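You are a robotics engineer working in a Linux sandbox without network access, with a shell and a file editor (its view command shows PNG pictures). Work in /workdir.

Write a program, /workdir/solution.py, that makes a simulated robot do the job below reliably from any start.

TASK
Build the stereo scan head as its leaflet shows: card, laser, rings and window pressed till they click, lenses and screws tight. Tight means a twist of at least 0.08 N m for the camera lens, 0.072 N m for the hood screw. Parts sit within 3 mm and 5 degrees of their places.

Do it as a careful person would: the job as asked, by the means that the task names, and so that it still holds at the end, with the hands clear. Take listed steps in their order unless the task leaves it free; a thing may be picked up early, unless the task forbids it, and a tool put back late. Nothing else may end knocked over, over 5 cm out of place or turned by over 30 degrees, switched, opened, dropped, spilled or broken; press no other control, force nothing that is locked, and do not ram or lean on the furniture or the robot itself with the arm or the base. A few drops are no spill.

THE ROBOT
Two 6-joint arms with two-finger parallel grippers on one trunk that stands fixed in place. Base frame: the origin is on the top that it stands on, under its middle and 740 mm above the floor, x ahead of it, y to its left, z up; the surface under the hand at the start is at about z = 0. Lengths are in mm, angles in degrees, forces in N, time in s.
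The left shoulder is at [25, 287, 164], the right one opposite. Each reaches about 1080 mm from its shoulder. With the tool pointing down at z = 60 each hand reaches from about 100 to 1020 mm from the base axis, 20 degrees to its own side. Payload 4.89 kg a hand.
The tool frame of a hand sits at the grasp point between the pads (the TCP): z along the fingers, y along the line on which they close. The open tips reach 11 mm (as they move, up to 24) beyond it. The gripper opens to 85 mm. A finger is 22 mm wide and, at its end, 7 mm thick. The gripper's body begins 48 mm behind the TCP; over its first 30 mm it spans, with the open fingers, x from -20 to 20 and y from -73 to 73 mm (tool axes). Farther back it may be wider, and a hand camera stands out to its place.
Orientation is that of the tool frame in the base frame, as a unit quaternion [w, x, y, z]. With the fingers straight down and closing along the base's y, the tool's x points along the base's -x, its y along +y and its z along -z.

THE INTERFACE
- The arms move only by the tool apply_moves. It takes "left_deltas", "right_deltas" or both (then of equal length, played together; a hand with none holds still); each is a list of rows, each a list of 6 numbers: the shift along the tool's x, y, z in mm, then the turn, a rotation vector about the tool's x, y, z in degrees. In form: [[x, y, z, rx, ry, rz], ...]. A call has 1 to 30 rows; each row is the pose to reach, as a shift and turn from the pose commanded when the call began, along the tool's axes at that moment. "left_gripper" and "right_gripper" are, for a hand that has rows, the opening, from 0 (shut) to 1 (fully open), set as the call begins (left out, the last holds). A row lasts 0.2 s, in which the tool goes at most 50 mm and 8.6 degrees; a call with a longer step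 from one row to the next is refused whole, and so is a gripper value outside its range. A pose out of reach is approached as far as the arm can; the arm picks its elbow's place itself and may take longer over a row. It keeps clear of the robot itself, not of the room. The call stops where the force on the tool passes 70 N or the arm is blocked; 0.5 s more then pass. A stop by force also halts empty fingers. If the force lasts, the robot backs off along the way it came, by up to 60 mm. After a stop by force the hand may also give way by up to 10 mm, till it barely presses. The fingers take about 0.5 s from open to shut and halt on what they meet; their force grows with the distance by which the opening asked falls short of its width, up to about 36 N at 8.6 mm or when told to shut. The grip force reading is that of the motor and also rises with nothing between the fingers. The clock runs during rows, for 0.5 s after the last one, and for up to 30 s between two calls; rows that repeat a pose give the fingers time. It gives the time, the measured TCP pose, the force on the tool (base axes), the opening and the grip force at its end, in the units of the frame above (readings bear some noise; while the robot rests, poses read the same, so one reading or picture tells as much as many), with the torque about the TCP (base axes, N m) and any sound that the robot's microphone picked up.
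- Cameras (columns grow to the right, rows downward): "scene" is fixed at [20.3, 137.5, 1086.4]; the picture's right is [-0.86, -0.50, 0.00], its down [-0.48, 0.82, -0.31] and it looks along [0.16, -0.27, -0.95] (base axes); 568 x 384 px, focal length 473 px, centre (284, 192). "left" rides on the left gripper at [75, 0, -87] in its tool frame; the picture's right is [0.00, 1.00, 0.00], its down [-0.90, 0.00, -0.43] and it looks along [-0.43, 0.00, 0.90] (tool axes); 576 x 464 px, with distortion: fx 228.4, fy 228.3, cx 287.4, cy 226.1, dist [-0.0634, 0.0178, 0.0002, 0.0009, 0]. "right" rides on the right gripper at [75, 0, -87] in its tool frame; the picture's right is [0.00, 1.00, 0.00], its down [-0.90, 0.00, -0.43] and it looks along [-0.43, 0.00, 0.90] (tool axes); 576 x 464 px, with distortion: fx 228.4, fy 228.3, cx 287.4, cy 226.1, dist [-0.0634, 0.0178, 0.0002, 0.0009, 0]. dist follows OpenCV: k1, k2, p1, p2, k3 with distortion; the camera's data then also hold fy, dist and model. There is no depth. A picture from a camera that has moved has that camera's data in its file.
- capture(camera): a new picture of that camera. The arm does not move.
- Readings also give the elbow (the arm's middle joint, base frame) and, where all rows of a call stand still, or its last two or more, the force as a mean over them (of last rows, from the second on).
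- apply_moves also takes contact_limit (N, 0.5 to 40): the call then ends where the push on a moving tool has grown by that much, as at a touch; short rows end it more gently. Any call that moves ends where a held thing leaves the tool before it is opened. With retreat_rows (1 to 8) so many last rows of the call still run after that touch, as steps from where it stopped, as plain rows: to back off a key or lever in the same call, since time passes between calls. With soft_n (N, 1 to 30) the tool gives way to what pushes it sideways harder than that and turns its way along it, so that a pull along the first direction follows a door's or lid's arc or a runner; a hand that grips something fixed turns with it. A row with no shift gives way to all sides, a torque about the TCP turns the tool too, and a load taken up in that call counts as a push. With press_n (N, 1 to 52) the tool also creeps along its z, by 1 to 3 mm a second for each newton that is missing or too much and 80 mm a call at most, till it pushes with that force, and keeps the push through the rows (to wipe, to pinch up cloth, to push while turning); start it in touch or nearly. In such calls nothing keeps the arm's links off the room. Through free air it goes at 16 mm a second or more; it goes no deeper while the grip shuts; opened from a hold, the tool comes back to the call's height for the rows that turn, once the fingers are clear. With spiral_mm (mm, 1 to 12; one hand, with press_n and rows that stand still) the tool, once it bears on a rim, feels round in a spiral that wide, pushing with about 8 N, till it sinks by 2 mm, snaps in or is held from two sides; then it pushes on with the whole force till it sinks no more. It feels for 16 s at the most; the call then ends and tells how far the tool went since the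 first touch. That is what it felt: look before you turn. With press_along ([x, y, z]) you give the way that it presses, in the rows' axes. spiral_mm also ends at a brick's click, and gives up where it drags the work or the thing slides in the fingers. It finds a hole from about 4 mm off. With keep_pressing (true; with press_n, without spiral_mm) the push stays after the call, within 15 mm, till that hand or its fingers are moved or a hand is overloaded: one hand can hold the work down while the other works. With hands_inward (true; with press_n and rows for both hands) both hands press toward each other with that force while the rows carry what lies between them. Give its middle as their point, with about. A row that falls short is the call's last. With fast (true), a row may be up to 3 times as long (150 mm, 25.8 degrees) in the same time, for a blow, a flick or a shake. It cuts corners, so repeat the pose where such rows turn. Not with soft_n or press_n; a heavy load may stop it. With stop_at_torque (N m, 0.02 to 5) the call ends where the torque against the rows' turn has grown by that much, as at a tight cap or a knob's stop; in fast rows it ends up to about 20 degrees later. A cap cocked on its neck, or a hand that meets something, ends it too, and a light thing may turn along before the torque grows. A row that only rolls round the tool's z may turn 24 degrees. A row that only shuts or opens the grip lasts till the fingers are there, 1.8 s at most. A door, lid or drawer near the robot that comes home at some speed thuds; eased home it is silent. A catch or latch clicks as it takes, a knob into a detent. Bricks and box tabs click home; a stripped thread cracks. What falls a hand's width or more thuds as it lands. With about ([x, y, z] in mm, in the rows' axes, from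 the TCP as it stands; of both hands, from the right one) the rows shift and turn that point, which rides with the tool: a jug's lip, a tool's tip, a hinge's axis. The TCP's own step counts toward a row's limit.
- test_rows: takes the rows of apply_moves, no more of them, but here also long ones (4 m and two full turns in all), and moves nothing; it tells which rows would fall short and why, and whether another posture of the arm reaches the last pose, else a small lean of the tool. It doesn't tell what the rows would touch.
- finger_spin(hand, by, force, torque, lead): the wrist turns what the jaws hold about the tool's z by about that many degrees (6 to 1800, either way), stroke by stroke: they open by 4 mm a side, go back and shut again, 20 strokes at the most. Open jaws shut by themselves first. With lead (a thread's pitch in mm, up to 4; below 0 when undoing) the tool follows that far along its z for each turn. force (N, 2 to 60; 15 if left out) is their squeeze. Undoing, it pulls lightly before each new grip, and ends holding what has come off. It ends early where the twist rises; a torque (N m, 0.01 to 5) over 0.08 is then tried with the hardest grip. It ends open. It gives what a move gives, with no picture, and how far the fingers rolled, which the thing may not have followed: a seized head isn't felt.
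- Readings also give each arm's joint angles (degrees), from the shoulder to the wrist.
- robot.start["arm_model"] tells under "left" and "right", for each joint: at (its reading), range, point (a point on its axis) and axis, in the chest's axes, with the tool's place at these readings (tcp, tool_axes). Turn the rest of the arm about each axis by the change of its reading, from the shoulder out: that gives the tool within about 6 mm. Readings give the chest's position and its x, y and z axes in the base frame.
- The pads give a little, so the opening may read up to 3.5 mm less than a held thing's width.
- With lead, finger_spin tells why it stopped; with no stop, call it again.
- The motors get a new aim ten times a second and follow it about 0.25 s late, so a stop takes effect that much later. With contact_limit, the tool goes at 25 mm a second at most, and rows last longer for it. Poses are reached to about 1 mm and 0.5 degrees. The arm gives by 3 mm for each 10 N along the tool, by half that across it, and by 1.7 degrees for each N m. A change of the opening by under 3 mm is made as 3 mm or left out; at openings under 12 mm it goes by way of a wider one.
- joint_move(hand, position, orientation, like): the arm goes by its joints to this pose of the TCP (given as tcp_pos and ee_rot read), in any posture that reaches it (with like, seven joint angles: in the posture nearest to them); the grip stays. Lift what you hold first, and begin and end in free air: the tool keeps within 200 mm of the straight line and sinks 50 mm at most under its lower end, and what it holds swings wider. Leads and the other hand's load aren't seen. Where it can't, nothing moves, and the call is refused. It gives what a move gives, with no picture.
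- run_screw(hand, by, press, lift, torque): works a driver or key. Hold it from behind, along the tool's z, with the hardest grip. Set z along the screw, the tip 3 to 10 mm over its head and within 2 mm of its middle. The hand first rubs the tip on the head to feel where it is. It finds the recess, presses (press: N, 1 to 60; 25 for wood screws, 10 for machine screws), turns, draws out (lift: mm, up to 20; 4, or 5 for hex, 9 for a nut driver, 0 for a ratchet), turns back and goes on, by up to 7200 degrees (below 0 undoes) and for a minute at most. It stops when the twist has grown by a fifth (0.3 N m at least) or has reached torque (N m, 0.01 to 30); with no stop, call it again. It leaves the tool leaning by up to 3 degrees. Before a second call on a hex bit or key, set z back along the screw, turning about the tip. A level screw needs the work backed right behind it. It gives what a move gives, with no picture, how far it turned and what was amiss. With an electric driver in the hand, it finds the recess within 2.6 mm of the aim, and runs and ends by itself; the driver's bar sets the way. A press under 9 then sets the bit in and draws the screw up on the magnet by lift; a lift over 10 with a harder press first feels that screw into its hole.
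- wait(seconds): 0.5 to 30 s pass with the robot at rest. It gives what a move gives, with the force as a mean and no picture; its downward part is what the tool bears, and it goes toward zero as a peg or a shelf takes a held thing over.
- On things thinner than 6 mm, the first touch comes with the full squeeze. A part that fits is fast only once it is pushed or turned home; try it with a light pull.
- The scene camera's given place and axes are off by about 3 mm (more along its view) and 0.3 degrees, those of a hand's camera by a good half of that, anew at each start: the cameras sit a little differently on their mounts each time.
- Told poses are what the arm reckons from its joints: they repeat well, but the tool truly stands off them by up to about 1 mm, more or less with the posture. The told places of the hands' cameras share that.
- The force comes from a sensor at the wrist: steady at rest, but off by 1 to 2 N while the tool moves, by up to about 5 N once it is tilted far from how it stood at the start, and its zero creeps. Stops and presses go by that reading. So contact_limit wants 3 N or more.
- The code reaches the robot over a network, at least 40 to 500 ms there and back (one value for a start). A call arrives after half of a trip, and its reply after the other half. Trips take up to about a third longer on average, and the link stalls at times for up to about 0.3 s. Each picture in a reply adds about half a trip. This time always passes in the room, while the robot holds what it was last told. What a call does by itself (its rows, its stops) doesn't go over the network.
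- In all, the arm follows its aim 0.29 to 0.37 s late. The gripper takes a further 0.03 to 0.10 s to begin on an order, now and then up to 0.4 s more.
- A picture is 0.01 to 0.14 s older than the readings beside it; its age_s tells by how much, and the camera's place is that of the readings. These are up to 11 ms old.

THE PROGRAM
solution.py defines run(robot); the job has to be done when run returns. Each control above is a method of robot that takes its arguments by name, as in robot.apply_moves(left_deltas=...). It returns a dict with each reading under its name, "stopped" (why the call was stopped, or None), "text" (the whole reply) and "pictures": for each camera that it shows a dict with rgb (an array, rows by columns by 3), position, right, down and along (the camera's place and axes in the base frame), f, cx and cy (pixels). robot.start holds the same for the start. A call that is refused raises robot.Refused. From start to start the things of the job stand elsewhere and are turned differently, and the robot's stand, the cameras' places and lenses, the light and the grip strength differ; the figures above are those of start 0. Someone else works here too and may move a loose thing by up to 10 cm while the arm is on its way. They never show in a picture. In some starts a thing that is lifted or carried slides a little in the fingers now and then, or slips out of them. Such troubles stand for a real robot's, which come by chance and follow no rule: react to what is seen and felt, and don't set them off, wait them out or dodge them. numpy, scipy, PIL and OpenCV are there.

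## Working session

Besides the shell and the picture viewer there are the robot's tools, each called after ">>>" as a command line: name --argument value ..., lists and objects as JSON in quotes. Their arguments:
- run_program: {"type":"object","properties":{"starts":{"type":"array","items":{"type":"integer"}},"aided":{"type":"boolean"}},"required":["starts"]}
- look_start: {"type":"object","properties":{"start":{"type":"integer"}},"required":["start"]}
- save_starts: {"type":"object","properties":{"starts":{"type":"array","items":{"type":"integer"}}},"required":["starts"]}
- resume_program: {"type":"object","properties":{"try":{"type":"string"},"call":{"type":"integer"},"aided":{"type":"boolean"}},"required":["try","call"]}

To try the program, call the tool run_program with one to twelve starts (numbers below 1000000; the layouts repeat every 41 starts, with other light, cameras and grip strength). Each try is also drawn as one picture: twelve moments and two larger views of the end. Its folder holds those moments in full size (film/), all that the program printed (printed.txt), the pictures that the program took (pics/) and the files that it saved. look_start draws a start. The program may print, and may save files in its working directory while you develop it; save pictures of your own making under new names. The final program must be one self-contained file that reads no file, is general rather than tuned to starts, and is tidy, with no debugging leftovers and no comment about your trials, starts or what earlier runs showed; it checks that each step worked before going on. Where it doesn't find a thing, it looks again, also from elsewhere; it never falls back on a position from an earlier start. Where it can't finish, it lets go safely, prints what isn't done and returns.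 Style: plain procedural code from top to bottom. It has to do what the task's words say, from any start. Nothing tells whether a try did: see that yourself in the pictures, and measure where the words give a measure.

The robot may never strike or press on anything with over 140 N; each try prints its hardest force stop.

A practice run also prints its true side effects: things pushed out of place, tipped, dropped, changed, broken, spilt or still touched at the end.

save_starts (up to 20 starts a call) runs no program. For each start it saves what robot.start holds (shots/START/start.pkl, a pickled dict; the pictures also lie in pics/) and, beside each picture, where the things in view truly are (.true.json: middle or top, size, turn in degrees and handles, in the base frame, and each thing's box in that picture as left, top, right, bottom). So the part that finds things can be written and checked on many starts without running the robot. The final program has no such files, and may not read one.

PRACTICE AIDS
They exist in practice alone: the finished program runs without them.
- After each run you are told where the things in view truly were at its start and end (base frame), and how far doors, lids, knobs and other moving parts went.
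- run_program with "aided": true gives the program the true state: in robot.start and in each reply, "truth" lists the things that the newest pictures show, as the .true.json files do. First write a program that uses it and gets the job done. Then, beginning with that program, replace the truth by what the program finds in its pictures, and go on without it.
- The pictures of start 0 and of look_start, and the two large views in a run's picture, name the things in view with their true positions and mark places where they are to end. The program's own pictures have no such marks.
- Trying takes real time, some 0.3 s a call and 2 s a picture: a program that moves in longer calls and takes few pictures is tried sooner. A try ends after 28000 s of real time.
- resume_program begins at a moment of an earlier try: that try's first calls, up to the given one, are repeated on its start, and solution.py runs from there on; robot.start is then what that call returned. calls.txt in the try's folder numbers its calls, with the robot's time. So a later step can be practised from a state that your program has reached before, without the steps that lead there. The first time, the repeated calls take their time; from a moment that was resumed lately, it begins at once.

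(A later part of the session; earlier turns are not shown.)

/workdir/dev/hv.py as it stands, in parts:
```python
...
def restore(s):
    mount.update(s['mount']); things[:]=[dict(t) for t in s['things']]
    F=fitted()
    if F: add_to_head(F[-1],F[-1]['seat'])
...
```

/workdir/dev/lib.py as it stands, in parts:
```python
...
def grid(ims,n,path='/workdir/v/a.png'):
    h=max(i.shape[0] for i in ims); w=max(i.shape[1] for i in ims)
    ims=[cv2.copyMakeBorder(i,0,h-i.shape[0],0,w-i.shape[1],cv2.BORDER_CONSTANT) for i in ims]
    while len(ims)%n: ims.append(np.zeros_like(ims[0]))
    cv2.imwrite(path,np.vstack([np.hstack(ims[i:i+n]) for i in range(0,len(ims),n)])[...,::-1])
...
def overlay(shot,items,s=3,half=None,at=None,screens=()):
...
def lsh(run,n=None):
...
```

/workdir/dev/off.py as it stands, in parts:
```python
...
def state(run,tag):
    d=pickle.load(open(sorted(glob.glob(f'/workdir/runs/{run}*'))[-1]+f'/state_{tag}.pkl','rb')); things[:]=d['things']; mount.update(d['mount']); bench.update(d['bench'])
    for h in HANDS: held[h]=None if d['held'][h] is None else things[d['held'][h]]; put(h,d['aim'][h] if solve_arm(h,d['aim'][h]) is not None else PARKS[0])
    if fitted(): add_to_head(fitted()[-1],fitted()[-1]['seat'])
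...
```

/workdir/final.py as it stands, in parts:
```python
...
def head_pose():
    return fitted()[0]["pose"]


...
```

```bash
cd /workdir; ls runs/031_start9 | head -20; head -c 600 runs/031_start9/calls.txt; echo; for s in 2 3 5 6 7 9 11 14; do echo "== $s"; grep -E "> (spin|strokes|tightened)" runs/031_start$s/log.txt | cut -c1-140 | head -24; done
```

```text
calls.txt
film
film.png
log.txt
pics
printed.txt
sh
solution.py
state_0.pkl
state_1.pkl
state_2.pkl
state_3.pkl
state_4.pkl
state_5.pkl
state_6.pkl
1 1.2 s apply_moves
2 2.8 s apply_moves
3 4.5 s apply_moves
4 6.7 s apply_moves
5 6.8 s capture
6 8.2 s apply_moves
7 8.4 s capture
8 10.9 s apply_moves
9 11.1 s capture
10 12.4 s apply_moves
11 12.6 s capture
12 14.8 s apply_moves
13 14.9 s capture
14 16.3 s apply_moves
15 16.4 s capture
16 18.6 s apply_moves
17 18.8 s capture
18 20.1 s apply_moves
19 20.3 s capture
20 22.5 s apply_moves
21 22.7 s capture
22 24.0 s apply_moves
23 24.2 s capture
24 26.9 s apply_moves
25 27.1 s capture
26 28.5 s apply_moves
27 28.6 s capture
28 30.8 s apply_moves
29 30.9 s capture
30 32.3 s apply_moves
31 32.5 
== 2
  > strokes 23 35
  > tightened screw  -0.32
  > spin the twist at the wrist rose to the torque asked for [  0.15   0.15   0.3    0.16   0.17 -23.1 ]
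  > strokes 23 35
  > tightened screw  -0.52
  > strokes 23 35
  > tightened screw  -0.52
  > strokes 23 35
  > tightened screw  -0.42
  > spin the twist at the wrist rose to the torque asked for [  0.48  -0.02   0.3    0.08   0.08 -11.96]
  > spin the twist at the wrist rose to the torque asked for [  0.17   0.27   0.3   -0.     0.16 -23.64]
  > strokes 23 35
  > tightened screw the twist at the wrist rose to the torque asked for -0.72
  > spin the twist at the wrist rose to the torque asked for [ -0.35  -0.15   0.4    0.08  -0.08 -10.07]
  > spin the twist at the wrist rose to the torque asked for [-0.22 -0.45  0.4   0.08 -0.08 -7.04]
  > strokes 2 35
  > tightened screw the twist at the wrist rose to the torque asked for 1.58
  > spin the twist at the wrist rose to the torque asked for [-1.07  0.2   0.37 -0.28 -0.24 30.64]
  > spin the twist at the wrist rose to the torque asked for [ -1.15   0.27   0.17  -0.14  -0.56 -10.09]
  > strokes 6 90
  > tightened lens the twist at the wrist rose to the torque asked for -0.72
  > spin the twist at the wrist rose to the torque asked for [ 0.21 -0.36  0.27  0.17 -0.2  31.83]
  > spin the twist at the wrist rose to the torque asked for [  0.21  -0.36   0.17  -0.05  -0.25 -10.94]
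  > strokes 6 90
== 3
  > spin the twist at the wrist rose to the torque asked for [  0.62  -0.32   0.1    0.09   0.24 -14.34]
  > spin the twist at the wrist rose to the torque asked for [ -0.08  -0.09   0.3    0.17   0.16 -14.34]
  > strokes 2 35
  > tightened screw the twist at the wrist rose to the torque asked for -0.72
== 5
  > strokes 23 35
  > tightened screw  -1.12
  > strokes 23 35
  > tightened screw  -0.92
  > strokes 23 35
  > tightened screw  -1.22
  > strokes 23 35
  > tightened screw  -1.12
  > spin the twist at the wrist rose to the torque asked for [-0.4  -0.13  0.4   0.08 -0.08  4.18]
  > strokes 23 35
  > tightened screw  -1.02
  > spin it turns too hard, or the strokes slip, at about 0.10 N m [-0.36 -0.07  0.2  -0.   -0.    4.96]
  > strokes 23 35
  > tightened screw  -1.12
  > strokes 23 35
  > tightened screw  -0.92
  > strokes 23 35
  > tightened screw  -1.02
  > spin the twist at the wrist rose to the torque asked for [-0.61 -0.1   0.3   0.16 -0.01  6.46]
  > strokes 23 35
  > tightened screw  -1.02
  > strokes 23 35
  > tightened screw  -1.22
  > spin it turns too hard, or the strokes slip, at about 0.01 N m [  0.47  -0.85  -3.     0.01   0.16 -27.57]
== 6
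  > spin the twist at the wrist rose to the torque asked for [  0.09   0.34   0.2   -0.01  -0.33 -20.88]
  > spin the twist at the wrist rose to the torque asked for [  0.     0.44   0.4   -0.16   0.17 -21.45]
  > spin the twist at the wrist rose to the torque asked for [-0.1   0.45  0.1  -0.09 -0.24 -3.23]
  > strokes 23 35
  > tightened screw the twist at the wrist rose to the torque asked for -0.72
  > spin the twist at the wrist rose to the torque asked for [ 0.59  0.94  0.4   0.41  0.23 -6.56]
  > strokes 23 35
  > tightened screw  -1.02
  > spin the twist at the wrist rose to the torque asked for [ 0.27  0.23  0.3   0.24 -0.09  4.4 ]
  > spin the twist at the wrist rose to the torque asked for [ 0.35  0.02  0.4   0.24 -0.09  2.12]
  > spin the twist at the wrist rose to the torque asked for [ 0.57  0.2   0.3   0.39 -0.27 -0.88]
  > spin the twist at the wrist rose to the torque asked for [0.19 0.44 0.4  0.17 0.15 3.27]
  > strokes 23 35
  > tightened screw  -1.02
  > strokes 23 35
  > tightened screw  -0.92
  > spin the twist at the wrist rose to the torque asked for [  0.22   0.09   0.2    0.41   0.05 -20.86]
  > spin the twist at the wrist rose to the torque asked for [  0.31  -1.24   0.6    0.16  -0.01 -21.52]
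  > strokes 23 35
  > tightened screw  -0.82
  > spin the twist at the wrist rose to the torque asked for [  0.28   0.4    0.7    0.49  -0.04 -20.05]
  > spin the twist at the wrist rose to the torque asked for [  1.15  -0.54   0.6    0.39  -0.28 -24.62]
  > strokes 23 35
  > tightened screw  -0.92
== 7
  > spin the twist at the wrist rose to the torque asked for [ -0.7   -0.03   0.4   -0.04  -0.16 -12.36]
  > spin the twist at the wrist rose to the torque asked for [-0.17  0.47  0.4   0.16 -0.04 -5.11]
  > spin the twist at the wrist rose to the torque asked for [-0.02  0.15  0.3  -0.04 -0.16 -8.67]
  > strokes 4 35
  > tightened screw the twist at the wrist rose to the torque asked for -0.42
  > spin the twist at the wrist rose to the torque asked for [  0.97   0.01   0.2   -0.04  -0.16 -27.41]
  > spin the twist at the wrist rose to the torque asked for [ 0.52  0.24  0.3  -0.41  0.02 -0.83]
  > strokes 2 35
  > tightened screw the twist at the wrist rose to the torque asked for -0.52
  > spin the twist at the wrist rose to the torque asked for [-0.71  0.91  0.27 -0.05 -0.1  32.64]
  > spin the twist at the wrist rose to the torque asked for [  0.1    0.01   0.07   0.    -0.26 -11.52]
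  > strokes 4 90
  > tightened lens the twist at the wrist rose to the torque asked for -0.52
  > spin the twist at the wrist rose to the torque asked for [-0.29 -0.57  0.57  0.11  0.04 31.38]
  > spin the twist at the wrist rose to the torque asked for [ -0.15  -0.56   0.37   0.04  -0.11 -11.72]
  > strokes 6 90
  > tightened lens the twist at the wrist rose to the torque asked for -0.72
== 9
  > strokes 23 35
  > tightened screw  -0.22
  > strokes 23 35
  > tightened screw  -0.22
  > spin the grip shut on nothing [ -0.38  -1.31  -3.2   -0.08  -0.08 -34.9 ]
  > strokes 23 35
  > tightened screw  -0.22
  > strokes 23 35
  > tightened screw  -0.22
  > strokes 23 35
  > tightened screw  -0.22
  > strokes 23 35
  > tightened screw  -0.12
  > strokes 23 35
  > tightened screw  -0.12
  > spin the grip shut on nothing [ -0.07  -0.68  -3.1   -0.32   0.18 -34.89]
  > strokes 23 35
  > tightened screw  -0.22
  > strokes 23 35
  > tightened screw  -0.22
  > strokes 23 35
  > tightened screw  -0.22
  > strokes 23 35
  > tightened screw  -0.22
== 11
  > spin the twist at the wrist rose to the torque asked for [ -0.     0.58   0.3    0.17   0.3  -23.39]
  > strokes 23 35
  > tightened screw  -0.52
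  > spin the twist at the wrist rose to the torque asked for [  0.44  -0.01   0.2    0.2   -0.11 -11.12]
  > strokes 23 35
  > tightened screw  -0.32
  > spin the twist at the wrist rose to the torque asked for [ 0.11  0.16  0.2   0.1  -0.06 -3.53]
  > spin the twist at the wrist rose to the torque asked for [-0.63 -0.18  0.2   0.03 -0.41 -4.05]
  > spin the twist at the wrist rose to the torque asked for [ 0.65  0.62  0.4   0.04 -0.16 -5.07]
  > strokes 7 35
  > tightened screw the twist at the wrist rose to the torque asked for -0.42
  > spin it turns too hard, or the strokes slip, at about 0.06 N m [ -0.85   0.21  -2.9    0.06   0.1  -21.42]
  > strokes 23 35
  > tightened screw  -0.32
  > strokes 23 35
  > tightened screw  -0.22
  > strokes 23 35
  > tightened screw  -0.12
  > strokes 23 35
  > tightened screw  -0.32
  > spin the twist at the wrist rose to the torque asked for [ -1.01  -0.12   0.2   -0.2    0.12 -18.21]
  > strokes 23 35
  > tightened screw  -0.32
  > spin the twist at the wrist rose to the torque asked for [ -0.06   0.08   0.4    0.26  -0.02 -19.3 ]
== 14
  > spin the twist at the wrist rose to the torque asked for [ 0.41  0.37  0.5   0.11 -0.    5.93]
  > spin the twist at the wrist rose to the torque asked for [ 0.1   0.28  0.2   0.12  0.23 -8.63]
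  > strokes 23 35
  > tightened screw  -0.92
  > spin the twist at the wrist rose to the torque asked for [ -0.03   0.72   0.4    0.24   0.34 -24.45]
  > spin the twist at the wrist rose to the torque asked for [ -0.39  -0.16   0.5    0.11  -0.23 -19.8 ]
  > spin the twist at the wrist rose to the torque asked for [ -0.09  -0.18   0.4   -0.23  -0.11 -17.95]
  > spin the twist at the wrist rose to the torque asked for [-0.34  0.64  0.2   0.24  0.11 37.46]
  > spin the twist at the wrist rose to the torque asked for [ -0.35   0.44   0.4   -0.23  -0.11 -14.84]
  > strokes 21 35
  > tightened screw the twist at the wrist rose to the torque asked for -0.72
  > spin the twist at the wrist rose to the torque asked for [ -0.47   0.37   0.1   -0.    -0.12 -21.97]
  > spin the twist at the wrist rose to the torque asked for [ -0.3   -0.04   0.3    0.     0.12 -21.73]
  > spin the twist at the wrist rose to the torque asked for [  0.16   0.83   0.2   -0.    -0.12 -18.15]
  > spin the twist at the wrist rose to the torque asked for [ -0.29   0.16   0.1    0.11  -0.23 -16.77]
  > spin the twist at the wrist rose to the torque asked for [ -0.36  -1.04   0.4    0.11  -0.   -13.88]
  > spin the twist at the wrist rose to the torque asked for [-0.33 -0.44  0.3  -0.01 -0.23 -8.49]
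  > spin the twist at the wrist rose to the torque asked for [-0.42 -0.33  0.3   0.11 -0.23 -7.57]
  > strokes 19 35
  > tightened screw the twist at the wrist rose to the torque asked for -0.92
  > spin the twist at the wrist rose to the torque asked for [-0.78 -0.72 -0.03 -0.39 -0.16 31.07]
  > spin the twist at the wrist rose to the torque asked for [ -0.64  -0.13  -0.03   0.07  -0.25 -12.23]
  > strokes 6 90
  > tightened lens the twist at the wrist rose to the torque asked for -0.72
```

```bash
cd /workdir; grep -n "finger_spin" /tmp/src_030/*.py dev/*.py | cut -c1-220; ls runs | tr '\n' ' '; grep -h "finger_spin" runs/0[12]*/log.txt | sed 's/.*finger_spin//; s/[lr]:\[.*w[0-9.]* //' | cut -c1-200 | sed 's/fingers rolled: [0-9.]*//; s/strokes: [0-9]*//; s/left//; s/right//' | sort | uniq -c | sort -rn | head -30
```

```text
/tmp/src_030/j_fitting.py:133:    reply = take_in(robot.finger_spin(hand=hand, by=STROKES[kind] / 2 - start, torque=TWIST[kind], lead=0.01))
002_start0 003_start8 004_start8 005_start8 006_start8 007_start8 008_start8 009_start8 010_start8 011_start1 011_start11 011_start13 011_start14 011_start16 011_start4 012_start8 013_start8 014_start8 015_start8 016_start8 017_start8 018_start8 019_start8 020_start8 021_start10 021_start13 021_start14 021_start16 021_start19 021_start2 021_start5 021_start7 022_start8 023_start8 024_start8 025_start8 026_start8 027_start8 028_start0 028_start1 028_start2 029_start0 030_start0 030_start1 030_start10 030_start11 030_start13 030_start2 030_start3 030_start4 030_start5 030_start6 030_start7 030_start9 031_start0 031_start1 031_start11 031_start14 031_start2 031_start3 031_start5 031_start6 031_start7 031_start9       1  {'hand': '', 'by': 720, 'force': 15, 'torque': 0.15, 'lead': 0.5} left_mean force: [-0.76,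 -0.02, -0.39] | _mean force: [2.11, 1.65, -0.31] |  |  | stopped: th
      1  {'hand': '', 'by': 720, 'force': 15, 'torque': 0.15, 'lead': 0.5} left_mean force: [-0.71, -0.09, -0.28] | _mean force: [2.04, 1.69, -0.34] |  |  
      1  {'hand': '', 'by': 720, 'force': 15, 'torque': 0.15, 'lead': 0.5} left_mean force: [-0.68, -0.1, -0.22] | _mean force: [2.23, 1.72, -0.32] |  |  | stopped: the t
      1  {'hand': '', 'by': 720, 'force': 15, 'torque': 0.15, 'lead': 0.5} left_mean force: [-0.38, 0.1, -0.19] | _mean force: [1.11, 1.65, -0.43] |  |  | stopped: the ja
      1  {'hand': '', 'by': 720, 'force': 15, 'torque': 0.15, 'lead': 0.5} left_mean force: [-0.38, 0.09, -0.21] | _mean force: [1.15, 1.68, -0.45] |  |  | stopped: the j
      1  {'hand': '', 'by': 720, 'force': 15, 'torque': 0.15, 'lead': 0.5} left_mean force: [-0.36, 0.11, -0.22] | _mean force: [1.14, 1.7, -0.45] |  |  | stopped: the ja
      1  {'hand': '', 'by': 720, 'force': 15, 'torque': 0.06, 'lead': 0.5} left_mean force: [-0.48, 0.31, -0.49] | _mean force: [2.1, 1.68, -0.31] |  |  | stopped: the 
      1  {'hand': '', 'by': 70, 'torque': 0.11, 'lead': 0.01} left_mean force: [0.1, -0.15, -0.24] | _mean force: [1.18, 1.94, -1.26] |  |  
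      1  {'hand': '', 'by': 70, 'torque': 0.11, 'lead': 0.01} left_mean force: [0.01, -0.55, -0.24] | _mean force: [2.57, 1.18, -0.11] |  |  
      1  {'hand': '', 'by': 70, 'torque': 0.11, 'lead': 0.01} left_mean force: [-1.25, -0.63, -0.1] | _mean force: [2.38, 1.22, -1.05] |  |  
      1  {'hand': '', 'by': 70, 'torque': 0.11, 'lead': 0.01} left_mean force: [-1.01, -0.6, 0.16] | _mean force: [2.09, 1.18, -1.21] |  |  
      1  {'hand': '', 'by': 70, 'torque': 0.11, 'lead': 0.01} left_mean force: [-0.99, -0.39, -0.21] | _mean force: [2.2, 1.1, -1.22] |  |  
      1  {'hand': '', 'by': 70, 'torque': 0.11, 'lead': 0.01} left_mean force: [-0.99, -0.18, 0.08] | _mean force: [2.38, 1.43, -1.22] |  |  
      1  {'hand': '', 'by': 70, 'torque': 0.11, 'lead': 0.01} left_mean force: [-0.95, -0.51, -0.5] | _mean force: [2.44, 0.88, 0.14] |  |  
      1  {'hand': '', 'by': 70, 'torque': 0.11, 'lead': 0.01} left_mean force: [-0.89, 0.05, -0.05] | _mean force: [0.62, 1.87, -1.35] |  |  
      1  {'hand': '', 'by': 70, 'torque': 0.11, 'lead': 0.01} left_mean force: [-0.86, -0.29, -0.1] | _mean force: [2.37, 1.25, -1.2] |  |  
      1  {'hand': '', 'by': 70, 'torque': 0.11, 'lead': 0.01} left_mean force: [-0.86, -0.06, -0.61] | _mean force: [0.65, 1.8, -1.48] |  |  
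      1  {'hand': '', 'by': 70, 'torque': 0.11, 'lead': 0.01} left_mean force: [-0.85, 0.0, -1.3] | _mean force: [2.5, 1.19, -0.11] |  |  
      1  {'hand': '', 'by': 70, 'torque': 0.11, 'lead': 0.01} left_mean force: [-0.85, -0.4, 0.49] | _mean force: [2.38, 1.31, -1.1] |  |  
      1  {'hand': '', 'by': 70, 'torque': 0.11, 'lead': 0.01} left_mean force: [-0.82, -0.25, 0.54] | _mean force: [2.34, 1.28, -1.21] |  |  
      1  {'hand': '', 'by': 70, 'torque': 0.11, 'lead': 0.01} left_mean force: [-0.8, -0.31, -0.2] | _mean force: [2.37, 1.19, -1.07] |  |  
      1  {'hand': '', 'by': 70, 'torque': 0.11, 'lead': 0.01} left_mean force: [-0.79, -0.79, 0.15] | _mean force: [2.41, 1.29, -1.05] |  |  
      1  {'hand': '', 'by': 70, 'torque': 0.11, 'lead': 0.01} left_mean force: [-0.79, -0.57, -0.23] | _mean force: [0.79, 2.23, -1.23] |  |  
      1  {'hand': '', 'by': 70, 'torque': 0.11, 'lead': 0.01} left_mean force: [-0.79, -0.26, -0.05] | _mean force: [0.65, 1.85, -1.39] |  |  
      1  {'hand': '', 'by': 70, 'torque': 0.11, 'lead': 0.01} left_mean force: [-0.78, -0.61, -0.6] | _mean force: [2.45, 1.05, -0.17] |  |  
      1  {'hand': '', 'by': 70, 'torque': 0.11, 'lead': 0.01} left_mean force: [-0.76, -0.16, 0.12] | _mean force: [2.18, 1.09, -1.21] |  |  
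      1  {'hand': '', 'by': 70, 'torque': 0.11, 'lead': 0.01} left_mean force: [-0.74, -0.78, -0.27] | _mean force: [2.38, 1.12, -0.08] |  |  
      1  {'hand': '', 'by': 70, 'torque': 0.11, 'lead': 0.01} left_mean force: [-0.71, -0.57, -0.15] | _mean force: [2.32, 1.27, -1.22] |  |  
      1  {'hand': '', 'by': 70, 'torque': 0.11, 'lead': 0.01} left_mean force: [-0.7, -0.96, 0.02] | _mean force: [2.35, 1.08, -0.12] |  |  
      1  {'hand': '', 'by': 70, 'torque': 0.11, 'lead': 0.01} left_mean force: [-0.7, -0.72, 0.21] | _mean force: [2.19, 1.23, -1.19] |  |  
```

```bash
cd /workdir; dev/sm 031_start1 | head -30; grep "> found" runs/031_start1/log.txt | head -20; echo; dev/lg 031_start3 200 | awk '/===== 7/{f=1} f' | grep -v "'right_gripper': 0.[02]}" | head -70
```

```text
===== 0 chassis 2
 > calibrated left ring 0.71 [-0.61 0.49 1.42 -0.03 0.13 0.01]
 > calibrated right chassis 0.99 [-0.27 -0.18 -3.23 -0. 0.36 0.25]
 > close chassis [0.77 0.45 0.77 0.45 0.77 0.45] 0.59 [-0.01 0.19 0. 0. 0. 0.05]
===== 1 card 78
 > way card right 55.0 True 21.6 0.0
 > close holder [0.91 0.84 0.91 0.83 0.91 0.83] 0.86 [-0.52 0.09 0. 0. 0. -0.09]
 > close card [0.25 0.78 0. 0.09] 0.92 [ 0.56 -0.09 0. 0. 0. -0.09]
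 > short 0.17
 TRUE held card [ 0.5 -2.5 0.4] tilt 0 believed 0.0
 > head 1.0 1 363 [-0.04 -0.16 0. 0. 0. -0.04]
 > touch 7.9
 > probe [0. 0.] [-0.1 0.14] 7.9
 > touch 7.8
 > probe [ 0.6 -0.2] [0.6 0.12] 7.7
 > touch 7.9
 > probe [-0.8 -0.2] [-0.91 -0.33] 7.9
 > touch 7.9
 > probe [ 0. -0.6] [ 0.18 -0.57] 7.9
 > touch 7.2
 > probe [-0.6 0.6] [-1.28 0.68] 4.0
 > pressed 24 True -0.4
 > top -1.02
 > fitted card -1.02
 > head 0.93 1 442 [-1.03 0.38 0. 0. 0. -0.03]
===== 2 sink 114
 > way sink right 56.3 True 41 0.0
 > close sink [0.84 0.89 0.75] 0.86 [ 0.12 -0.33 0. 0. 0. 0.01]
 > ribs 0.02 0.07
 > short 0.1
  > found chassis 0.76 [188.11 -75.48   0.  ] [0. 0. 1.]
  > found hood 0.92 [360.96 -63.12   0.  ] [0. 0. 1.]
  > found holder 0.91 [ 342.89 -282.5     0.  ] [0. 0. 1.]
  > found driver 0.79 [ 455.31 -126.67    3.69] [-0.07  1.    0.07]
  > found card 0.68 [ 364.04 -269.94    4.  ] [0. 0. 1.]
  > found module 0.8 [ 87.05 191.9    0.  ] [0. 0. 1.]
  > found module 0.76 [105.61 110.28   0.  ] [0. 0. 1.]
  > found laser 0.79 [ 528.49 -314.81   10.  ] [-1.    0.07  0.  ]
  > found window 0.87 [ 187.67 -210.8     0.  ] [0. 0. 1.]
  > found ring 0.78 [418.28 130.43   0.  ] [0. 0. 1.]
  > found ring 0.7 [339.33 198.11   0.  ] [0. 0. 1.]
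  > found lens 0.8 [223.44 117.31  12.  ] [ 0.69 -0.73  0.05]
  > found lens 0.74 [141.99  57.99  12.  ] [ 0.32 -0.95  0.05]
  > found sink 0.91 [241.12  10.08   0.  ] [0. 0. 1.]
  > found screw 0.89 [ 158.01 -337.77    1.77] [-0.07  0.99  0.12]
  > found screw 0.82 [ 413.58 -179.11    1.77] [0.83 0.55 0.12]
  > found chassis 0.89 [187.18 -76.13   0.  ] [0. 0. 1.]
  > found hood 0.91 [359.84 -63.76   0.  ] [0. 0. 1.]
  > found holder 0.91 [ 342.82 -282.3     0.  ] [0. 0. 1.]
  > found driver 0.81 [ 455.43 -126.78    3.69] [-0.07  1.    0.07]

===== 7 screw 251
  > way screw right 29.44 False 21 0.0
#252 495.5 {'right': 1, 'right_gripper': 0.24705882352941178} r:[269.0, 3.8, 122.9] F[-0.4, -0.6, -0.5] w20.9  
#253 501.6 {'right': 25} r:[72.8, -136.7, 196.8] F[-0.2, -0.6, 0.0] w20.9  
#254 503.7 {'right': 6} r:[54.3, -154.0, 75.2] F[-0.5, -0.3, 0.6] w20.9  
#255 snap right by approach
  > close screw [0.73 0.5  0.73 0.72 0.65 0.62 0.62 0.34 0.14] 0.9 [-0.07  0.73 -0.56  1.31  0.   -0.16]
#256 505.5 {'right': 1} r:[54.4, -153.5, 66.9] F[-0.4, -0.7, 0.6] w20.9  
#257 507.9 {'right': 5, 'contact_limit': 5} r:[54.6, -152.9, 29.8] F[-0.6, -0.7, 0.9] w20.9  
#258 509.9 {'right': 7, 'contact_limit': 3} r:[54.8, -152.6, 24.2] F[-0.4, -0.7, 1.0] w20.9 stopped in row 7 (right hand) TOUCH
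  > short -0.21
#260 512.5 {'right': 5} r:[54.9, -152.8, 28.7] F[-0.5, -0.5, 1.9] w0.0 stops so far: 1, the hardest at 70 N | stopped in row 3 (right hand): the force on the tool passed its limit at 70 N (the reading
  > TROUBLE the screw slipped out of the right hand
#261 514.4 {'right': 1, 'right_gripper': 0.10588235294117647} r:[55.0, -152.8, 28.7] F[-0.3, -0.9, 0.0] w10.1  | stops so far: 1, the hardest at 70 N 
#262 516.6 {'right': 7} r:[71.6, -190.0, 170.2] F[-0.5, -0.3, -0.4] w10.1 stops so far: 1, the hardest at 70 N 
#263 snap right by look_round
#264 521.6 {'right': 19} r:[72.2, -137.9, 170.1] F[-0.3, -1.1, 0.2] w10.1 stops so far: 1, the hardest at 70 N 
#265 snap right by look_round
#266 526.5 {'right': 19} r:[27.2, -163.8, 169.8] F[0.0, -0.6, 0.5] w10.1 stops so far: 1, the hardest at 70 N 
#267 snap right by look_round
  > found screw 0.8 [  53.42 -148.36    1.77] [ 0.19 -0.97  0.12]
  > way screw right 28.63 False 21 0.0
#268 530.6 {'right': 1, 'right_gripper': 0.24705882352941178} r:[27.2, -163.7, 169.8] F[-0.1, -0.2, 0.3] w20.9  | stops so far: 1, the hardest at 70 N 
#269 536.0 {'right': 22} r:[43.1, -156.4, 144.1] F[-0.5, -1.3, 0.5] w20.9 stops so far: 1, the hardest at 70 N 
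#270 540.5 {'right': 18} r:[54.5, -153.9, 74.4] F[-0.1, -0.4, 0.6] w20.9 stops so far: 1, the hardest at 70 N 
#271 snap right by approach
  > close screw [0.86 0.75 0.82 0.74 0.55 0.3 ] 0.95 [ 0.05 -0.47  0.39 -1.22 -0.    0.15]
#272 542.1 {'right': 1} r:[54.2, -153.7, 66.4] F[-0.1, -0.6, 0.7] w20.9 stops so far: 1, the hardest at 70 N 
#273 544.5 {'right': 5, 'contact_limit': 5} r:[54.3, -153.9, 29.7] F[-0.3, -0.7, 0.4] w20.9 stops so far: 1, the hardest at 70 N 
#274 546.5 {'right': 7, 'contact_limit': 3} r:[54.3, -153.8, 24.1] F[-0.2, -0.3, 1.0] w20.9 stops so far: 1, the hardest at 70 N | stopped in row 7 (right hand) TOUCH
  > short -0.31
#276 549.9 {'right': 5} r:[53.9, -153.7, 74.9] F[-0.2, -0.4, -0.5] w4.0 stops so far: 1, the hardest at 70 N 
#277 551.4 {'left': 1, 'left_gripper': 0.27058823529411763} l:[17.4, 576.4, 726.4] F[-0.1, -0.5, 0.2] w23.2  | stops so far: 1, the hardest at 70 N 
#278 558.6 {'right': 30} r:[11.2, -240.8, 721.9] F[-0.1, -1.0, 0.4] w4.0 stops so far: 1, the hardest at 70 N 
#279 565.4 {'right': 30} r:[363.1, 9.7, 206.7] F[-2.8, -1.9, 1.7] w4.0 stops so far: 1, the hardest at 70 N 
#280 567.1 {'right': 4} r:[351.4, -4.6, 121.3] F[-2.1, -2.0, 1.5] w4.0 stops so far: 1, the hardest at 70 N 
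#281 572.5 {'left': 21} l:[221.9, 400.8, 726.6] F[0.0, 0.0, 0.1] w23.2 stops so far: 1, the hardest at 70 N 
#282 579.4 {'left': 30} l:[433.9, 39.5, 220.6] F[0.5, 0.9, 0.7] w23.2 stops so far: 1, the hardest at 70 N 
#283 580.6 {'left': 2} l:[418.8, 35.2, 168.5] F[1.3, 0.5, 0.5] w23.2 stops so far: 1, the hardest at 70 N 
#284 581.9 {'left': 2} l:[401.0, 25.1, 148.2] F[0.4, 0.8, -0.1] w23.2 stops so far: 1, the hardest at 70 N 
#285 583.8 {'left': 5, 'contact_limit': 5} l:[387.5, 16.7, 132.7] F[0.0, 0.4, 0.4] w23.2 stops so far: 1, the hardest at 70 N 
  > handover [ 0.16  0.28  0.19 -0.14  0.33 -0.08]
#286 585.1 {'left': 1, 'left_gripper': 0.0} l:[387.6, 16.8, 132.8] F[0.1, 0.2, 0.9] w9.2  | stops so far: 1, the hardest at 70 N 
#287 586.3 {'right': 1, 'right_gripper': 0.18823529411764706} r:[351.4, -4.6, 121.3] F[-2.1, -2.3, 1.5] w16.0  | stops so far: 1, the hardest at 70 N 
#288 588.2 {'right': 5} r:[324.7, -19.5, 160.2] F[-2.4, -2.1, 1.0] w16.0 stops so far: 1, the hardest at 70 N 
#289 593.0 {'right': 19} r:[436.8, -482.8, 466.7] F[0.1, -0.3, 0.1] w16.0 stops so far: 1, the hardest at 70 N 
#290 598.7 {'left': 24} l:[270.6, 115.1, 122.0] F[0.7, -0.5, 0.1] w9.2 stops so far: 1, the hardest at 70 N 
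#291 599.9 {'left': 1} l:[268.9, 116.6, 122.3] F[0.4, 0.0, 0.0] w9.2 stops so far: 1, the hardest at 70 N 
#292 snap left by line_up
  TRUE held screw off in tool axes [-0.2 -0.1 -1.3] tilt 1 believed 0.1
  > head 1.05 1 359 [-1.25  0.54  0.    0.    0.    0.18]
#293 601.6 {'left': 1, 'contact_limit': 6} l:[267.9, 116.0, 110.9] F[0.1, -0.2, -0.3] w9.2 stops so far: 1, the hardest at 70 N 
#294 603.5 {'left': 5, 'contact_limit': 4} l:[268.1, 115.7, 98.0] F[0.0, 0.1, 0.4] w9.2 stops so far: 1, the hardest at 70 N 
#295 607.3 {'left': 16, 'contact_limit': 3.5} l:[268.8, 115.2, 75.7] F[-0.1, 0.6, 1.0] w8.8 stops so far: 1, the hardest at 70 N | stopped in row 16 (left hand) TOUCH
  > touch 2.76
  > probe [0. 0.] [ 0.16 -0.49] 2.76
#296 608.6 {'left': 1, 'left_gripper': 0.18588235294117647} l:[268.8, 115.2, 75.7] F[-0.2, 0.2, 0.0] w15.7  | stops so far: 1, the hardest at 70 N 
#297 609.9 {'left': 2} l:[268.3, 115.6, 83.2] F[0.5, 0.8, -0.4] w15.7 stops so far: 1, the hardest at 70 N 
#298 611.4 {'left': 3} l:[268.4, 115.4, 133.5] F[0.5, 0.1, -0.2] w15.7 stops so far: 1, the hardest at 70 N 
  > fitted screw 0.0
#299 612.6 {'left': 1, 'left_gripper': 0.21176470588235294} l:[268.4, 115.4, 133.4] F[0.1, 0.2, -0.1] w18.4  | stops so far: 1, the hardest at 70 N 
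#300 617.9 {'left': 22} l:[268.1, 115.5, 125.1] F[0.5, 0.6, 0.6] w18.4 stops so far: 1, the hardest at 70 N 
#301 620.0 {'left': 6} l:[268.2, 115.4, 123.2] F[0.1, 0.3, 0.6] w18.4 stops so far: 1, the hardest at 70 N 
#302 snap left by line_up
  > head 0.71 7 142 [-0.13 -0.35  0.    0.    0.    0.14]
#303 621.9 {'left': 3} l:[268.4, 115.6, 89.5] F[-0.5, 0.3, 0.3] w18.4 stops so far: 1, the hardest at 70 N 
#304 623.0 {'left': 1, 'left_gripper': 0.18823529411764706} l:[268.4, 115.6, 89.4] F[-0.4, 0.5, 0.4] w15.7  | stops so far: 1, the hardest at 70 N 
#305 626.0 {'left': 13, 'contact_limit': 3} l:[268.4, 115.2, 73.4] F[-0.2, -0.3, 1.1] w15.7 stops so far: 1, the hardest at 70 N | stopped in row 12 (left hand) TOUCH
  > top -0.35
#306 627.7 {'left': 4, 'left_gripper': 0.2} l:[268.3, 115.2, 73.5] F[0.2, -1.0, 0.7] w15.7 stops so far: 1, the hardest at 70 N 
```

```bash
cd /workdir; sed -i 's#^d=\$(ls -d /workdir/runs/\$1\* | tail -1)#d=$(ls -d /workdir/runs/$1 2>/dev/null || ls -d /workdir/runs/$1* | tail -1)#' dev/sm dev/lg; sed -i "s#sed 's/left_mean#sed 's/[| ]*stops so far: [0-9]*, the hardest at [0-9]* N//; s/left_mean#" dev/sm dev/lg; sed -i "s#sorted(glob.glob(f'/workdir/runs/{run}\*'))\[-1\]+#sorted(glob.glob(f'/workdir/runs/{run}*'),key=len)[0]+#" dev/off.py; dev/sm 031_start1 | head -20; echo; dev/lg 031_start3 330 | grep -E -A3 -B3 "^#259|^#260" | head -12;  dev/lg 031_start3 200 | awk '/===== 8/{f=1} f' | grep -v TROUBLE | head -30
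```

```text
===== 0 chassis 2
 > calibrated left chassis 0.97 [ 0.18 -0.93 -5.08 -0.12 0.44 -0.02]
 > calibrated right chassis 0.96 [-0.75 1.85 -4.27 -0.05 -0.28 -0.1 ]
 > close chassis [0.88 0.55 0.88 0.55 0.88 0.55] 0.8 [ 0.5 0.77 0. 0. 0. -0.19]
 > way chassis right 18.08 False 66 0.0
 > close chassis [0.49 0.56 0.49 0.36 0.49 0.56] 0.26 [ 0.32 -0.2 0. 0. 0. 0. ]
 > close chassis [0.89 0.55 0.89 0.55 0.89 0.55] 0.79 [-0.22 -0.01 0. 0. 0. -0.03]
 > way chassis right 18.09 False 66 0.0
 > close chassis [0.5 0.56 0.5 0.36 0.5 0.56] 0.26 [ 0.57 0.01 0. 0. 0. -0.05]

#257 507.9 {'right': 5, 'contact_limit': 5} r:[54.6, -152.9, 29.8] F[-0.6, -0.7, 0.9] w20.9  
#258 509.9 {'right': 7, 'contact_limit': 3} r:[54.8, -152.6, 24.2] F[-0.4, -0.7, 1.0] w20.9 stopped in row 7 (right hand) TOUCH
  > short -0.21
#259 511.4 {'right': 1, 'right_gripper': 0.0} r:[55.0, -152.7, 25.3] F[-0.3, -1.2, 4.2] w4.0  
#260 512.5 {'right': 5} r:[54.9, -152.8, 28.7] F[-0.5, -0.5, 1.9] w0.0 | stopped in row 3 (right hand): the force on the tool passed its limit at 70 N (the readings are from after the stop); the commanded pose is now the measured one 
  > TROUBLE the screw slipped out of the right hand
#261 514.4 {'right': 1, 'right_gripper': 0.10588235294117647} r:[55.0, -152.8, 28.7] F[-0.3, -0.9, 0.0] w10.1  
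#262 516.6 {'right': 7} r:[71.6, -190.0, 170.2] F[-0.5, -0.3, -0.4] w10.1 
===== 8 screw 385
  > way screw left 8.22 False 21 40.0
#386 811.5 {'left': 1, 'left_gripper': 0.24705882352941178} l:[267.9, 115.4, 126.6] F[-0.1, 0.5, -0.4] w20.9  
#387 815.5 {'left': 16} l:[255.5, -362.3, 63.6] F[-0.1, 0.8, 0.9] w20.9 
#388 snap left by approach
  > close screw [0.83 0.52 0.82 0.57 0.46 0.38] 0.95 [ 0.14 -1.21  1.13 -1.21 -0.    0.15]
#389 817.2 {'left': 1} l:[252.0, -361.8, 57.7] F[0.0, 1.8, 1.2] w20.9 
#390 819.6 {'left': 5, 'contact_limit': 5} l:[228.2, -358.9, 29.3] F[0.4, 1.9, 1.2] w20.9 
#391 821.7 {'left': 7, 'contact_limit': 3} l:[224.5, -358.1, 25.7] F[0.7, 1.6, 1.9] w20.9 | stopped in row 7 (left hand) TOUCH
  > short -0.14
#392 823.1 {'left': 1, 'left_gripper': 0.0} l:[224.6, -358.2, 25.8] F[0.6, 1.6, 0.8] w4.0  
#393 825.0 {'left': 5} l:[256.9, -362.6, 63.4] F[-0.2, 1.1, -0.1] w4.0 
STATE 8 call 393
  > cpu 669.02 real 1720.86
```

```bash
cd /workdir; for s in 0 2 5 6 14; do echo "== $s"; dev/lg 031_start$s 230 | grep -B5 "TROUBLE.*slipped" | cut -c1-230; done; echo; grep -h "TRUE held" runs/031*/log.txt | awk '{print $3,$8,$9,$10,$11,$12,$13}' | grep -E "[2-9]\.[0-9]" | grep -v card | head -20
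```

```text
== 0
  > short -0.43
#88 161.8 {'left': 1, 'left_gripper': 0.0} l:[380.8, -276.4, 45.1] F[-0.2, 1.0, 0.5] w5.5  
#89 163.6 {'left': 5} l:[380.3, -276.2, 95.7] F[0.3, 0.3, -0.6] w5.5  
#90 165.4 {'left': 14} l:[360.9, -228.5, 137.5] F[-0.4, 0.7, -0.3] w0.0 stopped in row 6 (left hand): the held thing left the tool; the commanded pose is now the measured one 
#91 167.6 wait {'seconds': 1.5} l:[360.8, -228.4, 137.6] F[-0.3, 0.7, -0.4] w0.0 r:[437.4, -483.1, 466.3] F[0.3, -0.7, -0.3] w8.8  
  > TROUBLE the card slipped out of the left hand
== 2
#844 2710.5 {'right': 7, 'contact_limit': 3} r:[441.2, -409.9, 24.0] F[-0.5, -0.4, 0.8] w20.7 stopped in row 7 (right hand) TOUCH
  > short -0.41
#845 2711.7 {'right': 1, 'right_gripper': 0.0} r:[441.2, -409.9, 24.1] F[-0.6, 0.0, 0.5] w4.0  
#846 2713.3 {'right': 5} r:[441.6, -409.8, 74.1] F[-1.0, 0.1, -0.1] w0.0 stopped in row 5 (right hand): the held thing left the tool; the commanded pose is now the measured one 
#847 2715.5 wait {'seconds': 1.5} l:[437.0, 483.0, 465.7] F[0.4, 0.1, 0.2] w18.1 r:[441.5, -409.7, 74.3] F[-0.8, 0.0, -0.2] w0.0  
  > TROUBLE the screw slipped out of the right hand
== 5
#352 785.9 {'left': 7, 'contact_limit': 3} l:[452.3, -188.1, 23.7] F[-0.3, 0.4, 1.0] w20.8 stopped in row 6 (left hand) TOUCH
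  > short -0.71
#353 787.3 {'left': 1, 'left_gripper': 0.0} l:[452.9, -188.4, 25.6] F[0.5, 0.9, 4.0] w3.5  
#354 788.6 {'left': 5} l:[451.5, -187.4, 48.6] F[-0.1, 0.3, 0.1] w0.0 stopped in row 3 (left hand): the held thing left the tool; the commanded pose is now the measured one 
#355 791.0 wait {'seconds': 1.5} l:[451.6, -187.4, 48.7] F[-0.4, 0.4, -0.1] w0.0 r:[17.3, -579.0, 725.2] F[0.3, -0.7, -1.1] w31.2  
  > TROUBLE the screw slipped out of the left hand
== 6
#414 970.3 {'right': 1, 'right_gripper': 0.0} r:[199.8, -144.0, 26.7] F[0.4, -0.3, -0.4] w4.1  
#415 971.9 {'right': 5} r:[188.1, -132.7, 73.4] F[0.4, 0.0, -1.3] w4.1  
#416 973.2 {'left': 1, 'left_gripper': 0.27058823529411763} l:[438.3, 483.7, 465.1] F[-0.2, -0.7, -0.8] w22.8  
#417 975.7 {'right': 20} r:[234.2, -87.4, 115.2] F[-0.6, -0.1, 0.0] w0.0 heard: thud | stopped in row 10 (right hand): the held thing left the tool; the commanded pose is now the measured one 
#418 977.7 wait {'seconds': 1.5} l:[438.3, 483.7, 465.1] F[0.0, -0.4, -0.8] w22.8 r:[234.2, -87.5, 115.2] F[-0.5, -0.4, -0.2] w0.0  
  > TROUBLE the screw slipped out of the right hand
== 14
#253 475.7 {'left': 7, 'contact_limit': 3} l:[483.0, -287.1, 23.9] F[-0.8, -0.7, 1.0] w21.2 stopped in row 7 (left hand) TOUCH
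  > short -0.51
#254 476.9 {'left': 1, 'left_gripper': 0.0} l:[483.3, -287.3, 26.8] F[-1.7, -0.3, 4.9] w2.8  
#255 478.1 {'left': 5} l:[482.8, -287.8, 50.3] F[-1.2, -0.3, -0.3] w0.0 stopped in row 3 (left hand): the held thing left the tool; the commanded pose is now the measured one 
#256 480.3 wait {'seconds': 1.5} l:[483.0, -287.6, 50.5] F[-1.4, -0.5, -0.5] w0.0 r:[439.1, -483.5, 466.4] F[0.3, 0.7, 0.3] w0.0  
  > TROUBLE the screw slipped out of the left hand
--
#537 1612.9 {'right': 30, 'contact_limit': 3.5} r:[313.0, -438.0, 96.5] F[-0.5, 0.3, 1.2] w8.8 | stopped in row 21 (right hand) TOUCH
  > touch 23.03
  > probe [0.4 0.8] [0.24 1.24] 23.03
#538 1615.3 {'right': 30, 'contact_limit': 3.5} r:[311.3, -439.7, 115.6] F[-1.0, 0.5, -0.4] w0.0 | stopped in row 10 (right hand): the held thing left the tool; the commanded pose is now the measured one 
#539 1617.5 wait {'seconds': 1.5} l:[439.8, 483.3, 466.5] F[-1.4, -0.4, -0.6] w16.0 r:[311.3, -439.7, 115.6] F[-0.9, 0.3, -0.1] w0.0  
  > TROUBLE the screw slipped out of the right hand
--
  > short -0.41
#785 2339.7 {'left': 1, 'left_gripper': 0.0} l:[177.2, -158.6, 28.7] F[-2.0, -0.3, -0.3] w24.5  
#786 2341.5 {'left': 5} l:[177.1, -158.7, 79.4] F[-1.0, -0.5, -0.4] w20.8 
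#787 2342.2 {'right': 1, 'right_gripper': 0.4823529411764706} r:[17.4, -578.8, 726.2] F[-1.0, 0.4, 0.1] w41.5  | stopped in row 1 (left hand): the held thing left the tool; the commanded pose is now the measured one 
#788 2347.5 {'left': 22} l:[330.3, 6.2, 116.9] F[-1.4, 1.8, -1.3] w0.0 
  > TROUBLE the lens slipped out of the left hand

hood [-0.2 0.1 12.9] tilt 1 believed
```

```bash
cd /workdir; for s in 2 3 5 6 7 9 11 14; do echo "== $s"; awk '/===== 7/{f=1} /===== 9/{f=0} f' runs/031_start$s/log.txt | grep -E "TRUE held screw|> probe|snap .* by line_up|TROUBLE.*(go in|slipped)|> fitted" | grep -B1 -A30 "TRUE held" | awk '/snap/{n=$1; next} /TRUE/{printf "\n%s %s", n, $0; next} /probe/{c++; last=$0; next} {if(last) printf "  |%d %s", c, last; c=0; last=""}' | sed 's/  */ /g; s/TRUE held screw off in tool axes//' ; echo; done
```

```text
== 2

#271  [-0.3 0. 1.1] tilt 0 believed 0.1 |20 > probe [-0.6 -1.2] [-0.66 -0.32] 22.45
#357  [-0.3 -0.5 -1.6] tilt 3 believed 0.2 |1 > probe [0. 0.] [0.32 0.07] 3.54
#875  [-0.7 0.1 0.3] tilt 1 believed 0.2 |10 > probe [1. 0.2] [2.12 0.02] 4.84
== 3

#292  [-0.2 -0.1 -1.3] tilt 1 believed 0.1 |1 > probe [0. 0.] [ 0.16 -0.49] 2.76
== 5

#384  [ 0.5 0.5 -0.5] tilt 1 believed 0.3 |7 > probe [-0.8 0.6] [-0.91 1.15] 4.17
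== 6

#261  [-0.5 -0.3 0.2] tilt 2 believed 0.1 |6 > probe [1.2 0.2] [1.5 1. ] 4.38
#446  [ 0.6 0.9 -1.5] tilt 1 believed 0.0 |1 > probe [0. 0.] [-0.54 0.2 ] 3.2
== 7

#283  [-0.5 -1.9 1. ] tilt 6 believed 0.4 |20 > probe [-0.6 -1.2] [-0.82 -1. ] 22.73
#354  [ 0.3 -0.5 0. ] tilt 1 believed 0.4 |1 > probe [0. 0.] [0.22 0.48] 4.5
#487  [ 0.1 -0.7 -0.5] tilt 1 believed 0.3 |3 > probe [ 0.8 -0.2] [ 1.5 -0.18] 4.4
== 9

#266  [ 0.1 -0.2 0.2] tilt 0 believed 0.2 |1 > probe [0. 0.] [0.38 0.27] 4.07
== 11

#271  [-0. -0. 0.8] tilt 1 believed 0.3 |1 > probe [0. 0.] [ 0.31 -0.14] 4.65
#786  [ 0.2 -0.3 -1.7] tilt 1 believed 0.3 |1 > probe [0. 0.] [0.4 0.66] 2.99
== 14

#282  [-0.2 0.3 1.3] tilt 1 believed 0.3 |2 > probe [0. 0.] [-0.5 0.62] 5.73
#518  [ 0.6 -1.5 1. ] tilt 7 believed 0.3 |17 > probe [0.4 0.8] [0.24 1.24] 23.03
#616  [0.1 0.3 0.5] tilt 0 believed 0.1 |1 > probe [0. 0.] [-0.99 0.69] 4.78
```

```bash
cd /workdir; cat dev/hv.py; cat > dev/t.py <<'E'
exec(open('/workdir/dev/hv.py').read().split("if __name__")[0])
ims=[]
for run,ns in [('031_start2',[271,875]),('031_start7',[283]),('031_start14',[518,282]),('031_start5',[384]),('031_start6',[261]),('031_start9',[266])]:
  for s in lsh(run,ns):
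    restore(s); t=[t for t in things if t['state']=='held'][0]
    tip=t['pose'][:3,3]
    ims.append(overlay(s,[(MODELS['screw'],t['pose']),(MODELS['head'],head_pose())],s=4,half=(40,55),at=tip))
grid(ims,4)
E
python3 dev/t.py
```

```text
exec(open('/workdir/dev/lib.py').read())
def restore(s):
    mount.update(s['mount']); things[:]=[dict(t) for t in s['things']]
    F=fitted()
    if F: add_to_head(F[-1],F[-1]['seat'])
def true_head(s):
    t=[u for u in s['truth'] if u['name'] in('scan head chassis',)]
    return t and (t[0]['centre'][:2],t[0]['yaw'])
if __name__=='__main__':
    ims=[]
    for s in lsh(sys.argv[1]):
        if s['by']=='line_up' and (len(sys.argv)<3 or str(s['n']) in sys.argv[2].split(',')):
            restore(s); pose,share,count=fit(MODELS['head'],head_pose(),[s],(3,3,0,0,0,2),reaches=(7,4,2.5,2),screens=s['load'])
            print(s['n'],round(share,2),count,pose[:2,3],round(heading(pose[:3,0]),1),true_head(s))
            ims.append(overlay(s,[(MODELS['head'],pose)],s=2,half=(150,170),screens=s['load']))
    grid(ims[:6],3)
```

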